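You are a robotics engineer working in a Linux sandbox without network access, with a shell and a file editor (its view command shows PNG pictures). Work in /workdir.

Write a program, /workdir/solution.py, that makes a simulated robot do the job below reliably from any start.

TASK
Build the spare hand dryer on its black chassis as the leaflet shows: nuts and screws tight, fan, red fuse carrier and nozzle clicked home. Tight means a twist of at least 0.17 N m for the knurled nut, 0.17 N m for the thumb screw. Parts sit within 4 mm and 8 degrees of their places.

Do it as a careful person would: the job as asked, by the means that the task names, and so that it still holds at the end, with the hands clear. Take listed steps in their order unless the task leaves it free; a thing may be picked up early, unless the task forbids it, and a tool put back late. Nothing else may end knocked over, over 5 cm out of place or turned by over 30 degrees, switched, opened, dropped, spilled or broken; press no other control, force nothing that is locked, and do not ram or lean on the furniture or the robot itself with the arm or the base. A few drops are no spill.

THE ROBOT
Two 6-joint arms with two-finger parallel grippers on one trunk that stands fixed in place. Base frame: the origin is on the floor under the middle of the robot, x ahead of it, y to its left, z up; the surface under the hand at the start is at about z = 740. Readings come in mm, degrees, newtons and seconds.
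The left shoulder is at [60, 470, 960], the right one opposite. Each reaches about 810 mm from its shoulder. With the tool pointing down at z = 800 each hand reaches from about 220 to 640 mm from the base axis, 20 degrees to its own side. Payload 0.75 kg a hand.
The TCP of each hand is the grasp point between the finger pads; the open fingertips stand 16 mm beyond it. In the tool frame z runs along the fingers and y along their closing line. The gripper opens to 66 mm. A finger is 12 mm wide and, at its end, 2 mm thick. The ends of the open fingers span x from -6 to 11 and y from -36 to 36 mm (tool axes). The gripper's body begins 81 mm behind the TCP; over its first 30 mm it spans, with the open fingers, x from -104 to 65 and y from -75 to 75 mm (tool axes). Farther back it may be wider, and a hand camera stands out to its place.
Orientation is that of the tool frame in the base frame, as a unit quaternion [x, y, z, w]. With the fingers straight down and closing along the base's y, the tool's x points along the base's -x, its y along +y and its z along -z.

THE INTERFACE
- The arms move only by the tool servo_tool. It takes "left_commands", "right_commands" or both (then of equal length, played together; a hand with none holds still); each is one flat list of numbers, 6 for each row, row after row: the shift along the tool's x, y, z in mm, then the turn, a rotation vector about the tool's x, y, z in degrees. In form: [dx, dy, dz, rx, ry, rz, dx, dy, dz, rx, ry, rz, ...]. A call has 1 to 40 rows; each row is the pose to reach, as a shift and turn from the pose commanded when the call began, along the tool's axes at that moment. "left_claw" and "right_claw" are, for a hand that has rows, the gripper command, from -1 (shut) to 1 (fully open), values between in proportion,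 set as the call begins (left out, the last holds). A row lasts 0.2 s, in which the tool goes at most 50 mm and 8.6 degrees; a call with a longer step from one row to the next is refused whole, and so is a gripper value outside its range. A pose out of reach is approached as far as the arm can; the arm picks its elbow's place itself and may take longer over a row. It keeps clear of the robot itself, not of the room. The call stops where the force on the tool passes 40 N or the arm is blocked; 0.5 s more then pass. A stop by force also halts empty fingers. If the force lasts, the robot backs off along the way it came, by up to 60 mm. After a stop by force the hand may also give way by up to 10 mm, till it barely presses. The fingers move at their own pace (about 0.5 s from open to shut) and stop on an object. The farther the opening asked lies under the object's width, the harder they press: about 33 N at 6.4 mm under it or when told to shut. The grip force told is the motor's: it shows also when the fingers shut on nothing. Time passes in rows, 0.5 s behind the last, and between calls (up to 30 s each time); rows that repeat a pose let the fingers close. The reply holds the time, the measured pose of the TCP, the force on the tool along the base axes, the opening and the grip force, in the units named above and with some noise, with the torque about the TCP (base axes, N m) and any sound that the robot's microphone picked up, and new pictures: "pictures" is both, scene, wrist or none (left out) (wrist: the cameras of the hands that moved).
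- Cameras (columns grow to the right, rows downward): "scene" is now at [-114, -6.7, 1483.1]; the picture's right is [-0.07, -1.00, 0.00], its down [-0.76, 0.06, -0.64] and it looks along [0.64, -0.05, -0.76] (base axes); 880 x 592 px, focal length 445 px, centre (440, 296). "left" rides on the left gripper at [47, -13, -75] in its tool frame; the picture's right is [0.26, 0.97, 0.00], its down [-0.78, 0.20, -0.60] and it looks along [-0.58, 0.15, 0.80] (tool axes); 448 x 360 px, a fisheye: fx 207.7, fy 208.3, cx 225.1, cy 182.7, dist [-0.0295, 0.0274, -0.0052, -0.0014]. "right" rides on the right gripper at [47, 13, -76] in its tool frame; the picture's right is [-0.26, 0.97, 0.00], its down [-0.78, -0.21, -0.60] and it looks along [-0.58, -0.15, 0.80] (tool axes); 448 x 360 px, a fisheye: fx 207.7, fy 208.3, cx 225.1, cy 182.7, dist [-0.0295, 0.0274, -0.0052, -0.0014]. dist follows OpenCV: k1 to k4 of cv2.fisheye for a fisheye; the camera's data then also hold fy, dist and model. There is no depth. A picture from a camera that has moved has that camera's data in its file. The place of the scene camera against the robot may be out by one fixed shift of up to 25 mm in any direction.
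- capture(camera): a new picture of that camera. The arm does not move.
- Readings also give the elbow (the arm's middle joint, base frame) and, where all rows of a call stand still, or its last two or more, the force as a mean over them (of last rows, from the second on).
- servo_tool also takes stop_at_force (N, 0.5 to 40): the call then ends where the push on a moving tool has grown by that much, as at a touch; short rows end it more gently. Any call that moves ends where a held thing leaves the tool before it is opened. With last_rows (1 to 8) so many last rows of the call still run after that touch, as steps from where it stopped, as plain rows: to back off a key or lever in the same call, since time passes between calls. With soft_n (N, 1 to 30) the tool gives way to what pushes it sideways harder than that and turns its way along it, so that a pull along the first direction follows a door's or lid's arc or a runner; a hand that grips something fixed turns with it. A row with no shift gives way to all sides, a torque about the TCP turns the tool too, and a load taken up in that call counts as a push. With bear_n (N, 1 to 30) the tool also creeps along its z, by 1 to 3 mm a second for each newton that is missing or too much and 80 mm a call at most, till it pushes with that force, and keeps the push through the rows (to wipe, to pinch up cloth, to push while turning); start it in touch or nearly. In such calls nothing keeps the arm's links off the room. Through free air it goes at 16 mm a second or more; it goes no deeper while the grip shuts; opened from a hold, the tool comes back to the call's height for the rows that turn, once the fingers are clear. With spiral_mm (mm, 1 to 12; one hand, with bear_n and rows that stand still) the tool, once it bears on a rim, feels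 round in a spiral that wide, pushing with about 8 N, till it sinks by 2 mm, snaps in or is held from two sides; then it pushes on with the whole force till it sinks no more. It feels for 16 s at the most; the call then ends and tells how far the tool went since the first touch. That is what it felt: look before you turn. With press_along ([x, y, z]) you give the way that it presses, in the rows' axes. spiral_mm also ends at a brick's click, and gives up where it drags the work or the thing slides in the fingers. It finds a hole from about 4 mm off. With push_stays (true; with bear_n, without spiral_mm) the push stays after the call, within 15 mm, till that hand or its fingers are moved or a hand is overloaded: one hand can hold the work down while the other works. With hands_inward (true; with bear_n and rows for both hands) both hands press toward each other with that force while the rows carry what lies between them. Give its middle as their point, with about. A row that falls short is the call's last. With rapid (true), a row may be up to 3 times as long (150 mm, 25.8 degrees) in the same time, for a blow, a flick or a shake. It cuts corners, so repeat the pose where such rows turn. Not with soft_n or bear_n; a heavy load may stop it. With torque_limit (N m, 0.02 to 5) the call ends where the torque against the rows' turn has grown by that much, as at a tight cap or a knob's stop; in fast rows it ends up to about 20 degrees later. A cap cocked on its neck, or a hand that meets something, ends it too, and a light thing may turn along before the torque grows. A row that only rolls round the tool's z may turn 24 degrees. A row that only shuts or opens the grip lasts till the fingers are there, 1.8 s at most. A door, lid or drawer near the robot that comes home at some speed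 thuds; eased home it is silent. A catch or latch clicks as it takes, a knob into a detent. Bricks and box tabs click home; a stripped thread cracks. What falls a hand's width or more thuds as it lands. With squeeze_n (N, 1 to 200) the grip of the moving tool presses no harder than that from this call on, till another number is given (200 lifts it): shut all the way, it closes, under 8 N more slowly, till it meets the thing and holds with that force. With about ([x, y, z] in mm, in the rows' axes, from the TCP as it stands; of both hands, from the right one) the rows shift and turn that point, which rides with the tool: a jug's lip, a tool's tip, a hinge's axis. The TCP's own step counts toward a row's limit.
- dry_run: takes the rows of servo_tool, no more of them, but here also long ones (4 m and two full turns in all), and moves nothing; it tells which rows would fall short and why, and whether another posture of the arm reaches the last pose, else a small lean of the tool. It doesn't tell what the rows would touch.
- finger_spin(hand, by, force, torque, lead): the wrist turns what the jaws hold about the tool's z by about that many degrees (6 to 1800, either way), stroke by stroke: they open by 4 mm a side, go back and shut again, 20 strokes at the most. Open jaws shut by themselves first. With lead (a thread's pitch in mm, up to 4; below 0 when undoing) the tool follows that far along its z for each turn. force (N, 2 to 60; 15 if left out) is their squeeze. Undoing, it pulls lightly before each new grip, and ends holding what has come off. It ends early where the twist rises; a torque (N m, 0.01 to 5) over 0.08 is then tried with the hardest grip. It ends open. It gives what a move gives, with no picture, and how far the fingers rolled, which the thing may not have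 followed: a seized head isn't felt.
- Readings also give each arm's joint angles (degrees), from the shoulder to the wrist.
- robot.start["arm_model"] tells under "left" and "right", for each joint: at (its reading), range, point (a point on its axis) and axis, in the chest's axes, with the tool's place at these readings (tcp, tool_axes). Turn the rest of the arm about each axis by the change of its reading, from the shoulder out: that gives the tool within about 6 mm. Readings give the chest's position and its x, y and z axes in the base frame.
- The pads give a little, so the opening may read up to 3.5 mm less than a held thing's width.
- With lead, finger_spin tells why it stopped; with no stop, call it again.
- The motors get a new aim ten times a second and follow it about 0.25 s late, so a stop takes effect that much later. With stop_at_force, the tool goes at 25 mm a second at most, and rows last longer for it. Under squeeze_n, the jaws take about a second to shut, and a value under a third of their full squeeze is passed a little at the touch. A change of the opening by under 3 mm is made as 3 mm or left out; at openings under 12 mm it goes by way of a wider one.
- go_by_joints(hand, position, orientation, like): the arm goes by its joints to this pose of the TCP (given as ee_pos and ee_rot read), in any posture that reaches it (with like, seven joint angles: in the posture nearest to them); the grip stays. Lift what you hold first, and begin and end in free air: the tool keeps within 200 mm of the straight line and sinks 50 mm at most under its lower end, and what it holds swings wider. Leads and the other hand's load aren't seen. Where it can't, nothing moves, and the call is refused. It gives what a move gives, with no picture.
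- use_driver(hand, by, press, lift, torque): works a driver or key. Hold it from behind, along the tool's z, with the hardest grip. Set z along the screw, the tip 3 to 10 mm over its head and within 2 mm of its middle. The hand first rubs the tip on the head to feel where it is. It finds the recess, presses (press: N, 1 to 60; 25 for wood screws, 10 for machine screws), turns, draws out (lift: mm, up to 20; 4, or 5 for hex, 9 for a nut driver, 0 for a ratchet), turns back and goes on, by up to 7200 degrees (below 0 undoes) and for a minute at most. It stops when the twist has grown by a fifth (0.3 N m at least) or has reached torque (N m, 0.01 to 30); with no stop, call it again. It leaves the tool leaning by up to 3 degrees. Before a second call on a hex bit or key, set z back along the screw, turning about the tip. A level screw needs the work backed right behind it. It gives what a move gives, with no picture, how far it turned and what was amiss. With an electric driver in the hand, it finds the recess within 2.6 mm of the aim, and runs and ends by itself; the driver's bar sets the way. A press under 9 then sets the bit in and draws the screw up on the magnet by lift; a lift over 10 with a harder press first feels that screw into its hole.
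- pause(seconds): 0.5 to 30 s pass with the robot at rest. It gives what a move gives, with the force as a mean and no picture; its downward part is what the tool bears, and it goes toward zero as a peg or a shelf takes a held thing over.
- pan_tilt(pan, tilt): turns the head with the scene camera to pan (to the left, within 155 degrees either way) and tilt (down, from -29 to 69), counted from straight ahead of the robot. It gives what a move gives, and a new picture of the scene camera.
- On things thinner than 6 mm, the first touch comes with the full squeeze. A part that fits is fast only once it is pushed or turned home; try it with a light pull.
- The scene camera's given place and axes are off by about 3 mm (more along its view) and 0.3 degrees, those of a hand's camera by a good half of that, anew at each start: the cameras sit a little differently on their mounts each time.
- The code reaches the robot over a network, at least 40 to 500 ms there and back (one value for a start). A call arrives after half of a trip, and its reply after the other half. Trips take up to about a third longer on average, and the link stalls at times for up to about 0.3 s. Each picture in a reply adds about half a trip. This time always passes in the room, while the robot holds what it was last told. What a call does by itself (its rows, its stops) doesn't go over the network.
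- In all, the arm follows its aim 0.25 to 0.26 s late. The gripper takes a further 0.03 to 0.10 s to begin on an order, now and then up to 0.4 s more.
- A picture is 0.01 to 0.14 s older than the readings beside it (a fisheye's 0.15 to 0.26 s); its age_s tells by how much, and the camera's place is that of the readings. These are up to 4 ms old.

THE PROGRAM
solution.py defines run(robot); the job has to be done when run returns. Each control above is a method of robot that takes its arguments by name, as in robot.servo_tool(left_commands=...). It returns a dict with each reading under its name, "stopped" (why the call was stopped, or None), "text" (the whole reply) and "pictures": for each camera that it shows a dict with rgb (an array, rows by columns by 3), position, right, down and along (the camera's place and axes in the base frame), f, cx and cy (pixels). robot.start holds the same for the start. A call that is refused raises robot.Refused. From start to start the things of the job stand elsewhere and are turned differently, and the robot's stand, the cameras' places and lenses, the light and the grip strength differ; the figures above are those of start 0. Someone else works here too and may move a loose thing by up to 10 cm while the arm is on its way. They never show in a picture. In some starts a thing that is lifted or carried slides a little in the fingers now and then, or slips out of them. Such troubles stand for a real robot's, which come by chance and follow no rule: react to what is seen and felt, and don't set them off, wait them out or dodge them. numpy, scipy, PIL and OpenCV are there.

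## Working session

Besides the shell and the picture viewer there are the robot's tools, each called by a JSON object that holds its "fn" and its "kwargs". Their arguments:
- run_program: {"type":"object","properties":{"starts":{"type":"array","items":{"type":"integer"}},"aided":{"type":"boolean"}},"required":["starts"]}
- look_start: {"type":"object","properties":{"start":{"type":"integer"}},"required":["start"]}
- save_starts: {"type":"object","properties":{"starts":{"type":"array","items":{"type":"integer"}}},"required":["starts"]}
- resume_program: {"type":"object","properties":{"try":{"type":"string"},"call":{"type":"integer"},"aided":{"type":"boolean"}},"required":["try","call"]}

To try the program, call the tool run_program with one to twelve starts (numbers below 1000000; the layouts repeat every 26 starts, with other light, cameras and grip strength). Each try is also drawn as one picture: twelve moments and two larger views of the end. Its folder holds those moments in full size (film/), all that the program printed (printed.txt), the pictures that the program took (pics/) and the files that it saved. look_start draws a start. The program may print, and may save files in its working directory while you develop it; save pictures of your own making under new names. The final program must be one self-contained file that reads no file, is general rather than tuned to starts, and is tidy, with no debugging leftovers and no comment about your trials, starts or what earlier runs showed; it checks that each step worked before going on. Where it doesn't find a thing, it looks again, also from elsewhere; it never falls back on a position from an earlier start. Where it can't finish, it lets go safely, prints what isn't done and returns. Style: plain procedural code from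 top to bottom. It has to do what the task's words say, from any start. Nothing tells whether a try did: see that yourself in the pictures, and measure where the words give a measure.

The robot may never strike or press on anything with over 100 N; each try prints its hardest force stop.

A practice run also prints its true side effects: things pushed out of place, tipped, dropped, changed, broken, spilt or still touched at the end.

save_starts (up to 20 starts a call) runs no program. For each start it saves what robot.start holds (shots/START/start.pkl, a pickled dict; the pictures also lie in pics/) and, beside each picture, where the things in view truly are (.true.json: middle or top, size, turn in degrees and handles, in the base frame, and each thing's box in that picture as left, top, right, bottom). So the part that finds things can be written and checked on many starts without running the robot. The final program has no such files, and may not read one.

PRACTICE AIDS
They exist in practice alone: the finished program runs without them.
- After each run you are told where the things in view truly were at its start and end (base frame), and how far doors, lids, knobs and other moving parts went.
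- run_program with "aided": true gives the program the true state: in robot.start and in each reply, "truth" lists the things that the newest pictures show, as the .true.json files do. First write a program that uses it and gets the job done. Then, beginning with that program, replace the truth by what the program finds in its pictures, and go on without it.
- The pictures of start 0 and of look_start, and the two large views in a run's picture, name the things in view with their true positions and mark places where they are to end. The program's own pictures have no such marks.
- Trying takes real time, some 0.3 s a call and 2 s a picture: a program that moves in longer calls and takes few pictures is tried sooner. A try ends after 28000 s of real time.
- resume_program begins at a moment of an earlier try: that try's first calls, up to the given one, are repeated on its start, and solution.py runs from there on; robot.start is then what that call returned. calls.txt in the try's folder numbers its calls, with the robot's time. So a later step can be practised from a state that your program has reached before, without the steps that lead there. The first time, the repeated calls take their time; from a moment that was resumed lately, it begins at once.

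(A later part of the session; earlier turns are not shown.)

View /workdir/pics/m.png

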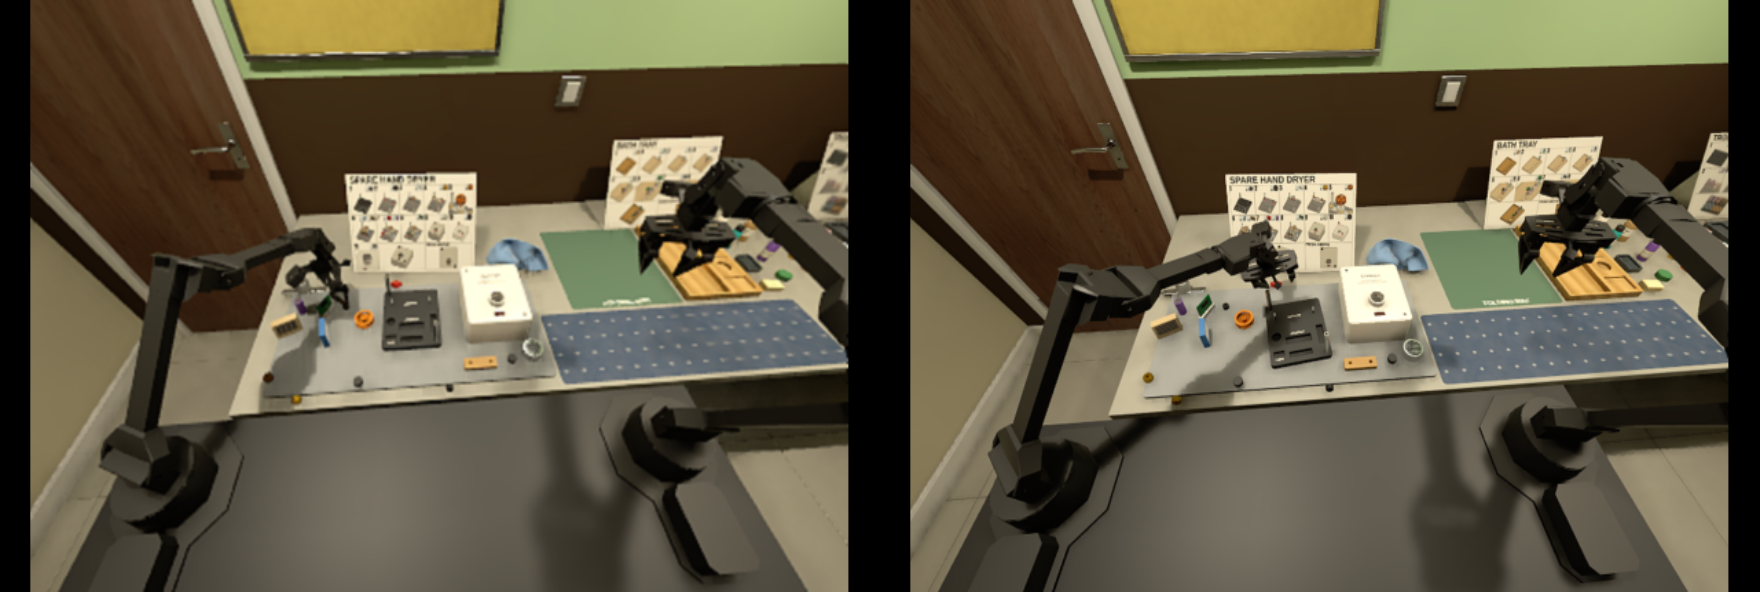

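```bash
cd /workdir; ls; ls dev src runs; wc -l src/*.py dev/*.py; cat src/10_geometry.py src/20_shapes.py src/30_models.py
```

```text
dev
pics
runs
shots
solution.py
src
start0
dev:
an1.py
an10.py
an11.py
an2.py
an3.py
an3b.py
an4.py
an5.py
an6.py
an7.py
an8.py
an9.py
base.py
build.sh
ch.pkl
edge0.py
fing.py
harness.py
lib.py
vis0.py
x1.py
x2.py
x3.py

runs:
002_start1
004_start0
005_start0
006_start0
007_start0
008_start0
009_start0
010_start0
010_start19
010_start6
011_start0
011_start19
012_start0
013_start0
014_start0
014_start16
014_start23
014_start3
014_start4
014_start8
015_start0
016_start16
016_start23
016_start3
016_start4
016_start8

src:
10_geometry.py
20_shapes.py
30_models.py
40_vision.py
50_arms.py
60_room.py
70_looking.py
   79 src/10_geometry.py
   92 src/20_shapes.py
   31 src/30_models.py
  203 src/40_vision.py
  176 src/50_arms.py
  103 src/60_room.py
  173 src/70_looking.py
   24 dev/an1.py
   12 dev/an10.py
   30 dev/an11.py
   11 dev/an2.py
   78 dev/an3.py
   79 dev/an3b.py
    8 dev/an4.py
   10 dev/an5.py
   13 dev/an6.py
   17 dev/an7.py
   13 dev/an8.py
   11 dev/an9.py
   67 dev/base.py
   41 dev/edge0.py
   27 dev/fing.py
   19 dev/harness.py
   65 dev/lib.py
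   38 dev/vis0.py
   22 dev/x1.py
   17 dev/x2.py
   28 dev/x3.py
 1487 total
"""Builds the spare hand dryer on its chassis.

All places are in the world frame: the middle of the chassis on top of the grey board, x away
from the robot, y to its left, z up. Lengths are in mm, angles in degrees, poses 4 x 4 matrices.
"""
import cv2
import numpy as np
from scipy.spatial import ConvexHull
from scipy.spatial.transform import Rotation

EYE = np.eye(4)
inv = np.linalg.inv
norm = np.linalg.norm


# ---------------------------------------------------------------- geometry

def turn(axis, degrees):
    """Rotation about 'x', 'y' or 'z'; an array of angles gives an array of poses."""
    i, j = {'x': (1, 2), 'y': (2, 0), 'z': (0, 1)}[axis]
    pose = np.zeros(np.shape(degrees) + (4, 4)) + EYE
    pose[..., i, i] = pose[..., j, j] = np.cos(np.radians(degrees))
    pose[..., j, i] = np.sin(np.radians(degrees))
    pose[..., i, j] = -pose[..., j, i]
    return pose


def shift(x=0.0, y=0.0, z=0.0):
    offset = np.stack(np.broadcast_arrays(x, y, z), -1)
    pose = np.zeros(offset.shape[:-1] + (4, 4)) + EYE
    pose[..., :3, 3] = offset
    return pose


def twist(vector):
    """The pose made of a shift and a rotation vector."""
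    pose = shift(*vector[:3])
    pose[:3, :3] = Rotation.from_rotvec(vector[3:], degrees=True).as_matrix()
    return pose


def untwist(pose):
    spin = Rotation.from_matrix(pose[..., :3, :3]).as_rotvec(degrees=True)
    return np.concatenate([pose[..., :3, 3], spin], -1)


def nudge(pose, vector):
    """The pose shifted along, and turned on its spot about, the world's axes."""
    return shift(*pose[:3, 3]) @ twist(vector) @ shift(*-pose[:3, 3]) @ pose


def gap(pose, goal):
    """The nudge that takes a pose to the goal."""
    return np.r_[goal[:3, 3] - pose[:3, 3], untwist(goal @ inv(pose))[3:]]


def apply(pose, points):
    return np.asarray(points) @ np.swapaxes(pose[..., :3, :3], -1, -2) + pose[..., None, :3, 3]


def products(*factors):
    """Every product of one pose from each factor."""
    poses = EYE[None]
    for factor in factors:
        poses = (poses[:, None] @ np.reshape(factor, (-1, 4, 4))).reshape(-1, 4, 4)
    return poses


def grid(*ranges):
    return np.stack(np.meshgrid(*ranges, indexing='ij'), -1).reshape(-1, len(ranges))


def unit(vectors):
    return vectors / (norm(vectors, axis=-1, keepdims=True) + 1e-9)


def angle_between(a, b):
    return np.degrees(np.arccos(np.clip((unit(np.asarray(a, float)) * unit(np.asarray(b, float))).sum(-1), -1, 1)))


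# ---------------------------------------------------------------- shapes: sets of coloured convex solids

def cylinder(diameter, z0, z1, x=0.0, y=0.0):
    angles = np.radians(np.arange(0, 360, 15))
    ring = np.c_[np.cos(angles), np.sin(angles)] * diameter * 0.5025 + (x, y)
    return np.array([(*corner, z) for z in (z0, z1) for corner in ring])


def block(length, width, z0, z1, x=0.0, y=0.0, rounding=0.0):
    outline = []
    for quarter, (sx, sy) in enumerate([(1, 1), (-1, 1), (-1, -1), (1, -1)]):
        for angle in np.radians(90 * quarter + np.linspace(0, 90, 5 if rounding else 1)):
            outline.append((x + sx * (length / 2 - rounding) + rounding * np.cos(angle),
                            y + sy * (width / 2 - rounding) + rounding * np.sin(angle)))
    return np.array([(*corner, z) for z in (z0, z1) for corner in outline])


def solid(corners, colour, spacing=3.0):
    """A convex solid, with points along its edges and points over its skin."""
    hull = ConvexHull(corners)
    normals = hull.equations[:, :3]
    creases = {}
    for face, (triangle, neighbours) in enumerate(zip(hull.simplices, hull.neighbors)):
        for k, other in enumerate(neighbours):
            if normals[face] @ normals[other] < 0.9999:
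                creases[tuple(sorted(np.delete(triangle, k)))] = normals[face], normals[other]
    edges = []
    for (a, b), (face1, face2) in sorted(creases.items()):
        line = corners[b] - corners[a]
        count = int(norm(line) / spacing + 0.77) or 1
        for part in (np.arange(count) + 0.5) / count:
            edges.append([corners[a] + part * line, line / count, face1, face2])
    triangles = corners[hull.simplices]
    areas = norm(np.cross(triangles[:, 1] - triangles[:, 0], triangles[:, 2] - triangles[:, 0]), axis=1) / 2
    count = int(areas.sum() / (1.5 * spacing) ** 2) + 12
    faces = np.searchsorted(np.cumsum(areas), (np.arange(count) + 0.5) / count * areas.sum())
    weights = np.random.default_rng(0).dirichlet(np.ones(3), count)
    return dict(corners=corners, planes=np.unique(hull.equations.round(5), axis=0), flat=False,
                edges=np.array(edges), dark=np.full(len(edges), colour == 'black'),
                skin=np.stack([(triangles[faces] * weights[..., None]).sum(1), normals[faces]], 1),
                area=np.full(count, areas.sum() / count), colour=np.full(count, colour, object))


def mark(corners, colour, facing=(0, 0, 1), spacing=3.0):
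    """A hole, pocket or print on a face: the side of a thin solid that looks along facing."""
    piece = solid(corners, colour, spacing)
    rim = (piece['edges'][:, 2:] @ facing).max(1) > 0.8
    top = piece['skin'][:, 1] @ facing > 0.8
    edges = piece['edges'][rim]
    swap = edges[:, 3] @ facing > 0.8
    edges[swap] = edges[swap][:, [0, 1, 3, 2]]
    return dict(piece, flat=True, edges=edges, dark=piece['dark'][rim], skin=piece['skin'][top],
                area=piece['area'][top], colour=piece['colour'][top])


def depth_in(planes, points):
    """How deep the points lie in a convex solid; negative outside."""
    return -(points @ planes[:, :3].T + planes[:, 3]).max(-1)


def shape(*pieces):
    """Joins solids and marks, leaving out what one of them buries of another."""
    joined = {key: [] for key in ('edges', 'dark', 'printed', 'skin', 'area', 'colour')}
    for piece in pieces:
        edges, skin = np.ones(len(piece['edges']), bool), np.ones(len(piece['skin']), bool)
        for other in pieces:
            if other is not piece and not (piece['flat'] and not other['flat']):
                edges &= depth_in(other['planes'], piece['edges'][:, 0]) < 0.2
                skin &= depth_in(other['planes'], piece['skin'][:, 0] + 0.02 * piece['skin'][:, 1]) < 0
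        joined['printed'].append(np.full(edges.sum(), piece['flat']))
        for key in ('edges', 'dark'):
            joined[key].append(piece[key][edges])
        for key in ('skin', 'area', 'colour'):
            joined[key].append(piece[key][skin])
    bodies = [piece for piece in pieces if not piece['flat']]
    return dict({key: np.concatenate(value) for key, value in joined.items()},
                hulls=[body['planes'] for body in bodies], solids=[body['corners'] for body in bodies],
                corners=np.vstack([body['corners'] for body in bodies]))


def hidden(points, eye, hulls):
    """Which points lie behind one of the convex solids, seen from the eye."""
    rays = points - eye
    end = 1 - 0.4 / norm(rays, axis=1)
    behind = np.zeros(len(points), bool)
    for planes in hulls:
        slope = rays @ planes[:, :3].T + 1e-9
        cut = (-planes[:, 3] - 0.2 - planes[:, :3] @ eye) / slope
        behind |= np.where(slope < 0, cut, 0).max(1) < np.minimum(np.where(slope > 0, cut, 1).min(1), end)
    return behind


# ---------------------------------------------------------------- what the things look like

TONE = np.array([[1 / 3, 1 / 3, 1 / 3], [0.7, -0.7, 0], [0.35, 0.35, -0.7]], np.float32).T
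COLOUR_WEIGHT = 0.15
COLOURS = {'black': (1.0, (-1.6, 0, 0), (1.0, 0.3, 0.35))}

DECK = 12.0
STUDS = [(46.0, 58.0), (46.0, -58.0)]
POSTS = [(86.0, 69.0), (-86.0, -69.0)]
CHASSIS = shape(
    solid(block(200, 170, 0, DECK, rounding=10), 'black', 5),
    *[solid(cylinder(5, DECK, 40, *stud), 'metal', 5) for stud in STUDS],
    *[solid(cylinder(12, DECK, 92, *post), 'metal', 5) for post in POSTS],
    mark(block(22, 72, DECK - 0.1, DECK, -32, 0), 'black'),
    mark(block(16, 62, DECK - 0.1, DECK, -76, 0), 'black'),
    mark(block(60, 18, DECK - 0.1, DECK, -28, -66), 'black'),
    mark(block(16, 30, DECK - 0.1, DECK, -68, 60), 'black'),
    mark(cylinder(26, DECK - 0.1, DECK, -14, 62), 'black'))
BOARD = shape(solid(block(340, 780, -9, 0, -35, 0, rounding=12), 'board', 10))
LEAFLET = shape(solid(block(150, 500, -9, 340, 280, 0), 'paper', 100))

# The gripper in its tool frame; a finger's y counts outward from its inner face.
FINGER_TIP = np.array([(x, y, 15.0) for x in (-1.0, 8.9) for y in (-0.1, 1.0)]
                      + [(x, y, -15.0) for x in (-14.6, 13.8) for y in (4.3, 17.8)])
FINGER_BLADE = np.array([(x, y, z) for xs, ys, z in [((-14.6, 13.8), (4.3, 17.8), -15.0), ((-28, 20), (8, 28), -50)]
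                         for x in xs for y in ys])
FINGER_ROOT = np.array([(x, y, z) for y in (7.0, 30.0) for x, z in
                        [(18, -38), (26, -42), (29, -50), (27, -58), (20, -66), (20, -85), (-28, -85), (-28, -50)]])
HAND_BODY = [block(68, 158, -109, -77, -5), block(43, 74, -104, -58, 47), block(83, 58, -139, -88, -67),
             cylinder(84, -235, -105)]
```

```bash
cd /workdir; cat src/40_vision.py src/50_arms.py
```

```text
# ---------------------------------------------------------------- fitting shapes to pictures

def project(view, points):
    local = (points - view['pose'][:3, 3]) @ view['pose'][:3, :3]
    if view['lens'] is None:
        scale = 1 / np.maximum(local[..., 2], 1)
    else:
        side = np.hypot(local[..., 0], local[..., 1]) + 1e-9
        angle = np.minimum(np.arctan2(side, local[..., 2]), 1.6)
        scale = angle * np.polyval(view['lens'], angle * angle) / side
    return local[..., :2] * scale[..., None] * view['focal'] + view['centre']


def project_with_slopes(view, points):
    """The pixels of points, and how far they move for a mm along x, y and z."""
    pixels = project(view, points + np.r_[np.zeros((1, 3)), 0.1 * np.eye(3)][:, None])
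    return pixels[0], np.moveaxis(pixels[1:] - pixels[0], 0, -1) * 10


def sample(image, pixels):
    """The image's values at an array of pixels; zero outside of it."""
    pixels = np.asarray(pixels, np.float32)
    if pixels.size == 0:
        return np.zeros(pixels.shape[:-1] + image.shape[2:], np.float32)
    values = cv2.remap(image, pixels.reshape(len(pixels), -1, 2), None, cv2.INTER_LINEAR)
    return values.reshape(pixels.shape[:-1] + image.shape[2:])


def camera_pose(picture):
    pose = shift(*picture['position'])
    pose[:3, :3] = Rotation.from_matrix(np.c_[picture['right'], picture['down'], picture['along']]).as_matrix()
    return pose


def make_view(picture, pose):
    """A picture with its camera's pose, its clear part and the directions of its edges."""
    rgb = np.asarray(picture['rgb'], np.float32)
    fisheye = picture.get('model') == 'fisheye'
    view = dict(rgb=rgb, pose=pose, lens=np.r_[picture['dist'][::-1], 1] if fisheye else None,
                focal=np.array([picture['f'], picture.get('fy', picture['f'])]),
                centre=np.array([picture['cx'], picture['cy']]) - 0.5,
                clear=np.zeros(rgb.shape[:2], np.float32), tone=rgb @ TONE, white=np.full(3, 150.0), hues={})
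    view['clear'][3:-3, 3:-3] = 1
    if fisheye:
        rows, columns = np.indices(rgb.shape[:2])
        view['clear'] *= np.hypot(columns - view['centre'][0], rows - view['centre'][1]) < 1.04 * picture['f']
    smooth = cv2.GaussianBlur(view['tone'], (0, 0), 0.9)
    dx, dy = cv2.Sobel(smooth, -1, 1, 0) / 8, cv2.Sobel(smooth, -1, 0, 1) / 8
    tensor = np.dstack([(dx * dx - dy * dy).sum(2), (2 * dx * dy).sum(2), (dx * dx + dy * dy).sum(2)])
    tensor = cv2.GaussianBlur(tensor, (0, 0), 0.8)
    view['grain'] = tensor[..., :2] / (tensor[..., 2] + (1.5 + 0.02 * smooth[..., 0]) ** 2)[..., None]
    return view


def blank_out(view, form, pose, margin=3):
    """Takes the pixels that a shape covers out of the view's clear part."""
    for corners in form['solids']:
        lines = corners[:, None, None] + (corners - corners[:, None])[:, :, None] * np.linspace(0, 0.5, 4)[:, None]
        outline = cv2.convexHull(project(view, apply(pose, lines.reshape(-1, 3))).round().astype(np.int32))
        cv2.fillConvexPoly(view['clear'], outline, 0)
        cv2.polylines(view['clear'], [outline], True, 0, 2 * margin)


def placed_hulls(form, pose):
    return [planes @ inv(pose) for planes in form['hulls']]


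def seen_edges(form, pose, view, blockers=(), stride=1):
    """The shape's edge points that the camera can see. For each: its place, pixel, slopes, the
    direction across the edge, its length in pixels and which side must be lighter (0: either)."""
    eye = apply(inv(pose), view['pose'][:3, 3])[0]
    edges, printed, dark = form['edges'][::stride], form['printed'][::stride], form['dark'][::stride]
    front1, front2 = (edges[:, 2:] * (eye - edges[:, :1])).sum(-1).T > 0
    sharp = (edges[:, 2] * edges[:, 3]).sum(1) < 0.85
    chosen = np.nonzero(np.where(printed, front1, np.where(sharp, front1 | front2, front1 != front2)))[0]
    if len(form['hulls']) > 1:
        chosen = chosen[~hidden(edges[chosen, 0], eye, form['hulls'])]
    chosen = chosen[~hidden(apply(pose, edges[chosen, 0]), view['pose'][:3, 3], blockers)]
    points, along, face1, face2 = np.moveaxis(edges[chosen] @ pose[:3, :3].T, 1, 0)
    points = points + pose[:3, 3]
    pixels, slopes = project_with_slopes(view, points)
    along = np.einsum('nij,nj->ni', slopes, along)
    across = unit(along[:, ::-1] * (1, -1))
    lighter = np.where((front1 & front2)[chosen, None], (face1 - face2) * np.sign(face1 - face2)[:, 2:], face1 + face2)
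    lighter = np.where(printed[chosen, None], face2, lighter)
    sign = np.sign(np.einsum('ni,nij,nj->n', across, slopes, lighter)) * dark[chosen]
    return points, pixels, slopes, across, norm(along, axis=1) * stride, sign


def edge_offsets(view, pixels, across, sign, radius):
    """How far across from each pixel the picture has an edge, and how sure that is."""
    steps = np.arange(-radius - 1, radius + 1.1, 0.5)
    line = pixels[:, None] + across[:, None] * steps[:, None]
    along = across[:, None, ::-1] * (1, -1)
    profile = sum(sample(view['tone'], line + along * side) for side in (-1.3, 0, 1.3)) / 3
    change = profile[:, 2:] - profile[:, :-2]
    strength = norm(change, axis=2) * (change[..., 0] * sign[:, None] >= 0)
    before, here, after = strength[:, :-2], strength[:, 1:-1], strength[:, 2:]
    contrast = here / (profile[:, 2:-2, 0] + 30) * ((here >= before) & (here > after))
    best = np.arange(len(pixels)), (np.minimum(contrast, 0.16) * np.exp(-(steps[2:-2] / radius) ** 2)).argmax(1)
    bend = np.minimum(before[best] - 2 * here[best] + after[best], -1e-6)
    offsets = steps[2:-2][best[1]] + np.clip(0.25 * (before[best] - after[best]) / bend, -0.3, 0.3)
    found = pixels + across * offsets[:, None]
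    aligned = (sample(view['grain'], found) * doubled(across)).sum(1)
    return offsets, np.clip(contrast[best] / 0.03 - 0.6, 0, 1) * np.clip(aligned * 4, 0, 1)


def doubled(directions):
    return np.c_[directions[:, 0] ** 2 - directions[:, 1] ** 2, 2 * directions[:, 0] * directions[:, 1]]


def fit(form, pose, views, spread, radii=(5, 4, 3, 2, 2), blockers=(), expected=None):
    """Moves a shape's edges onto those of the pictures, as far as the spread (the standard
    deviations or the covariance of a nudge) around the expected pose allows. Returns the pose,
    the information that the pictures gave, and the matched and the visible edge length in pixels."""
    expected = pose if expected is None else expected
    prior = inv(np.diag(np.square(spread)) if np.ndim(spread) == 1 else spread)
    for radius in radii:
        rows = []
        for view in views:
            points, pixels, slopes, across, length, sign = seen_edges(form, pose, view, blockers)
            offsets, sure = edge_offsets(view, pixels, across, sign, radius)
            pull = np.einsum('ni,nij->nj', across, slopes)
            spin = np.radians(np.cross(points - pose[:3, 3], pull))
            rows.append(np.c_[pull, spin, offsets, sure, length * (sample(view['clear'], pixels) > 0.99)])
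        rows = np.vstack(rows)
        jacobian, (offsets, sure, length) = rows[:, :6], rows[:, 6:].T
        step = np.zeros(6)
        for scale in np.maximum(np.array([1, 0.5, 0.25, 0.2]) * radius, 0.5):
            weight = sure * np.minimum(length, 6) / 3 / (1 + ((offsets - jacobian @ step) / scale) ** 2) ** 2
            information = jacobian.T @ (jacobian * weight[:, None])
            step = np.linalg.solve(information + prior, jacobian.T @ (weight * offsets) + prior @ gap(pose, expected))
        pose = nudge(pose, step)
    matched = (length * sure * np.exp(-((offsets - jacobian @ step) / 1.1) ** 2)).sum()
    return pose, information, matched, length.sum()


def balance(view, blockers):
    """Takes the colour of the lit grey board as the view's white."""
    points = grid(np.arange(-200, 131, 10), np.arange(-385, 386, 10), [0])
    pixels = project(view, points[~hidden(points, view['pose'][:3, 3], blockers)])
    colours = sample(view['rgb'], pixels[sample(view['clear'], pixels) > 0.99])
    if len(colours) > 20:
        level = np.percentile(colours.sum(1), [45, 85])
        view['white'] = np.median(colours[(colours.sum(1) >= level[0]) & (colours.sum(1) <= level[1])], 0)
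    view['hues'] = {}


def colour_features(view):
    """Per pixel: lightness against the board, redness and yellowness."""
    red, green, blue = np.moveaxis(cv2.GaussianBlur(view['rgb'], (0, 0), 0.7) / view['white'], 2, 0)
    light = (red + green + blue) / 3 + 0.05
    return np.dstack([np.log(light), (red - green) / light, ((red + green) / 2 - blue) / light])


def likeness(view, colour):
    """Per pixel: how much it speaks for (above zero) or against a colour."""
    if colour not in view['hues']:
        if 'features' not in view['hues']:
            view['hues']['features'] = colour_features(view)
        worth, middle, reach = COLOURS[colour]
        distance = (((view['hues']['features'] - middle) / reach) ** 4).sum(2)
        view['hues'][colour] = (worth * (2 / (1 + distance) - 1) * view['clear']).astype(np.float32)
    return view['hues'][colour]


def colour_scores(form, pose, view, shifts, blockers=(), stride=1):
    """How well the colours of a shape's skin agree with the view, for each shift of the shape."""
    eye = apply(inv(pose), view['pose'][:3, 3])[0]
    skin = form['skin'][::stride]
    rays = eye - skin[:, 0]
    area = form['area'][::stride] * stride * (rays * skin[:, 1]).sum(1) / norm(rays, axis=1) ** 3 * view['focal'][0] ** 2
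    chosen = np.nonzero(area > 0)[0]
    if len(form['hulls']) > 1:
        chosen = chosen[~hidden(skin[chosen, 0], eye, form['hulls'])]
    chosen = chosen[~hidden(apply(pose, skin[chosen, 0]), view['pose'][:3, 3], blockers)]
    pixels, slopes = project_with_slopes(view, apply(pose, skin[chosen, 0]))
    pixels = pixels[:, None] + shifts @ np.swapaxes(slopes, 1, 2)
    colours, area = form['colour'][::stride][chosen], area[chosen]
    scores = np.zeros(len(shifts))
    for colour in set(colours) & set(COLOURS):
        scores += area[colours == colour] @ sample(likeness(view, colour), pixels[colours == colour])
    return scores


def slide(form, poses, views, reach, step, blockers=()):
    """Slides each pose over the table by up to reach to where it best suits the views.
    Returns the poses so found, the best first."""
    shifts = grid(*[np.arange(-reach, reach + 0.01, step)] * 2, [0])
    edge_stride, skin_stride = len(form['edges']) // 500 * 2 + 1, len(form['skin']) // 250 + 1
    found = []
    for pose in poses:
        scores = np.zeros(len(shifts))
        for view in views:
            _, pixels, slopes, across, length, _ = seen_edges(form, pose, view, blockers, edge_stride)
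            pixels = pixels[:, None] + shifts @ np.swapaxes(slopes, 1, 2)
            aligned = np.einsum('nkc,nc->nk', sample(view['grain'], pixels), doubled(across))
            scores += length @ ((aligned - 0.3) * sample(view['clear'], pixels))
            scores += COLOUR_WEIGHT * colour_scores(form, pose, view, shifts, blockers, skin_stride)
        found.append((scores.max(), shift(*shifts[scores.argmax()]) @ pose))
    return sorted(found, key=lambda entry: -entry[0])


# ---------------------------------------------------------------- the arms

# Joints here: waist, shoulder and elbow (both positive downward), forearm roll, wrist bend, tool roll.
UPPER_ARM, FOREARM, HAND_LENGTH = 305.9, 300.0, 199.7
JOINT_ZERO = np.array([0, 78.77, 11.22, 0, 0, 0])
JOINT_LOW = np.array([-120, -150, 22, -160, 14, -170])
JOINT_HIGH = np.array([120, -11, 160, 160, 120, 170])
WIDEST = 66.0

STATE = dict(robot=None, reading=None, origin=EYE, surveyed=False)
ARMS = {}
PARTS = []


class Trouble(Exception):
    """A step did not go as it should."""


def call(control, **arguments):
    reply = getattr(STATE['robot'], control)(**arguments)
    if 'left_ee_pos' in reply:
        STATE['reading'] = reply
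    return reply


def reading(arm, name):
    return np.array(STATE['reading'][arm['name'] + '_' + name], float)


def forward(arm, q):
    """The tool's pose in the base frame as the robot itself reckons it."""
    q0, q1, q2, q3, q4, q5 = np.moveaxis(q, -1, 0)
    return (shift(*arm['shoulder']) @ turn('z', q0) @ turn('y', q1) @ shift(UPPER_ARM) @ turn('y', q2) @ shift(FOREARM)
            @ turn('x', q3) @ turn('y', q4) @ turn('x', q5) @ shift(HAND_LENGTH) @ turn('y', 90))


def shoulder_and_elbow(out, up):
    bend = np.arccos(np.clip((out ** 2 + up ** 2 - UPPER_ARM ** 2 - FOREARM ** 2) / (2 * UPPER_ARM * FOREARM), -1, 1))
    rise = np.arctan2(up, out) + np.arctan2(FOREARM * np.sin(bend), UPPER_ARM + FOREARM * np.cos(bend))
    return np.degrees(-rise), np.degrees(bend)


def backward(arm, poses):
    x, y, z = np.moveaxis(poses[..., :3, 3] - HAND_LENGTH * poses[..., :3, 2] - arm['shoulder'], -1, 0)
    waist = np.degrees(np.arctan2(y, x))
    shoulder, elbow = shoulder_and_elbow(np.hypot(x, y), z)
    wrist = turn('y', -shoulder - elbow) @ turn('z', -waist) @ poses @ turn('y', -90)
    return np.stack([waist, shoulder, elbow, np.degrees(np.arctan2(wrist[..., 1, 0], -wrist[..., 2, 0])),
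                     np.degrees(np.arccos(np.clip(wrist[..., 0, 0], -1, 1))),
                     np.degrees(np.arctan2(wrist[..., 0, 1], wrist[..., 0, 2]))], -1)


def jacobian(arm, q):
    """The tool's nudge for a degree of each joint."""
    pose = forward(arm, q)
    return np.array([gap(pose, moved) for moved in forward(arm, q + 0.01 * np.eye(6))]).T * 100


def joints(arm):
    """The measured joints, with the finer reading of the tool's place worked in."""
    q = (reading(arm, 'joint angles')[[0, 1, 3, 4, 5, 6]] - JOINT_ZERO) * arm['signs']
    return q + np.linalg.pinv(jacobian(arm, q)[:3]) @ (reading(arm, 'ee_pos') - forward(arm, q)[:3, 3])


def footing(arm, tuning):
    return shift(*-STATE['origin'][:3, 3]) @ shift(*arm['shoulder']) @ twist(tuning[6:12]) @ shift(*-arm['shoulder'])


def tool_pose(arm, q=None, tuning=None):
    """Where the tool truly is in the world. The tuning holds the errors of the joints' zeros,
    of the arm's footing and of the camera's mount."""
    tuning = arm['tuning'] if tuning is None else tuning
    return footing(arm, tuning) @ forward(arm, (joints(arm) if q is None else q) + tuning[:6])


def solve(arm, poses):
    return backward(arm, inv(footing(arm, arm['tuning'])) @ poses) - arm['tuning'][:6]


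def leeway(q):
    """Degrees to the nearest end of a joint's range; negative out of reach."""
    return np.minimum(q - JOINT_LOW, JOINT_HIGH - q).min(-1)


def make_arm(name, start):
    side = 1 if name == 'left' else -1
    arm = dict(name=name, side=side, signs=np.array([-side, 1, 1, -side, 1, -side]), held=None, sightings=[],
               shoulder=np.array(start['chest position']).round() + (60, 470 * side, 0), tuning=np.zeros(18),
               play=np.array([0.25, 0.72, 0.25, 0.1, 0.12, 0.2]), sag=np.array([0, 1.0, 0.8, 0, 0, 0]))
    arm['mount'] = inv(forward(arm, joints(arm))) @ camera_pose(start['pictures'][name])
    arm['command'] = joints(arm) - arm['sag']
    return arm


def send(arm, commands, opening=None, **options):
    """Plays joint commands, one a row, and keeps track of the last command."""
    if opening is not None:
        options[arm['name'] + '_claw'] = float(np.clip(2 * opening / WIDEST - 1, -1, 1))
    for first in range(0, len(commands), 40):
        batch = np.array(commands[first:first + 40])
        rows = untwist(inv(forward(arm, arm['command'])) @ forward(arm, batch))
        reply = call('servo_tool', **{arm['name'] + '_commands': rows.ravel().tolist()}, **options)
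        if reply['stopped']:
            arm['command'] = joints(arm) - arm['sag']
            break
        arm['command'] = batch[-1]
    return reply


def stay(arm, rows=1, opening=None, **options):
    return send(arm, [arm['command']] * rows, opening, **options)


def paced(arm, path, pace):
    """Cuts a joint path into rows of at most pace mm, with a soft start and end."""
    steps = np.linspace(0, len(path) - 1, 8 * len(path))
    path = np.column_stack([np.interp(steps, np.arange(len(path)), column) for column in np.transpose(path)])
    poses = forward(arm, path)
    moves = untwist(inv(poses[:-1]) @ poses[1:])
    effort = np.r_[0, np.cumsum(np.maximum(norm(moves[:, :3], axis=1) / pace, norm(moves[:, 3:], axis=1) / 7.5) + 1e-9)]
    count = int(effort[-1] + 3)
    speeds = np.minimum(np.minimum(np.arange(1, count + 1) / 2, np.arange(count, 0, -1) / 3), 1)
    marks = np.cumsum(speeds) / speeds.sum() * effort[-1]
    return np.column_stack([np.interp(marks, effort, column) for column in path.T])


def glide(arm, path, pace=40.0, free=True, **options):
    """Takes the joints along a path. Each joint sags and sticks, so its command leads it by
    its play; in free air the sag is learnt anew from where the joint comes to rest."""
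    start = joints(arm)
    lead = np.clip(arm['command'] + arm['sag'] - start, -arm['play'], arm['play'])
    commands, last = [], start
    for q in paced(arm, np.vstack([start, path]), pace):
        lead = np.clip(lead + (q - last) * 20, -arm['play'], arm['play'])
        commands.append(q + lead - arm['sag'])
        last = q
    reply = send(arm, paced(arm, np.vstack([arm['command'], commands]), pace * 1.1) if too_long(arm, commands) else commands,
                 **options)
    if free and not reply['stopped']:
        end = joints(arm)
        driven = (abs(lead) > 0.99 * arm['play']) & (abs(end - start) > 0.06)
        trust = np.clip(abs(end - start).max() / 8, 0.5, 1)
        arm['sag'] = arm['sag'] + driven * trust * (end + lead - arm['command'] - arm['sag'])
    return reply


def too_long(arm, commands):
    poses = forward(arm, np.vstack([arm['command'], commands]))
    moves = untwist(inv(poses[:-1]) @ poses[1:])
    return norm(moves[:, :3], axis=1).max() > 49 or norm(moves[:, 3:], axis=1).max() > 8.5


def straight(arm, goal):
    """The joint path that takes the tool to the goal along a line."""
    start = tool_pose(arm)
    whole = gap(start, goal)
    count = int(norm(whole[:3]) / 8 + norm(whole[3:]) / 4) + 1
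    return solve(arm, np.array([nudge(start, whole * (k + 1) / count) for k in range(count)]))


def move(arm, goal, pace=25.0, **options):
    path = straight(arm, goal)
    if leeway(path).min() < -4.5:
        raise Trouble('the arm does not reach')
    return glide(arm, path, pace, **options)


def settle(arm, goal, point=(0, 0, 10), within=0.6, tries=5):
    """Brings a point of the tool to where it lies in the goal pose."""
    for _ in range(tries):
        miss = (apply(goal, point) - apply(tool_pose(arm), point))[0]
        if norm(miss * (1, 1, 0.5)) < within and norm(gap(tool_pose(arm), goal)[3:]) < 1.2 * within:
            break
        move(arm, goal)
```

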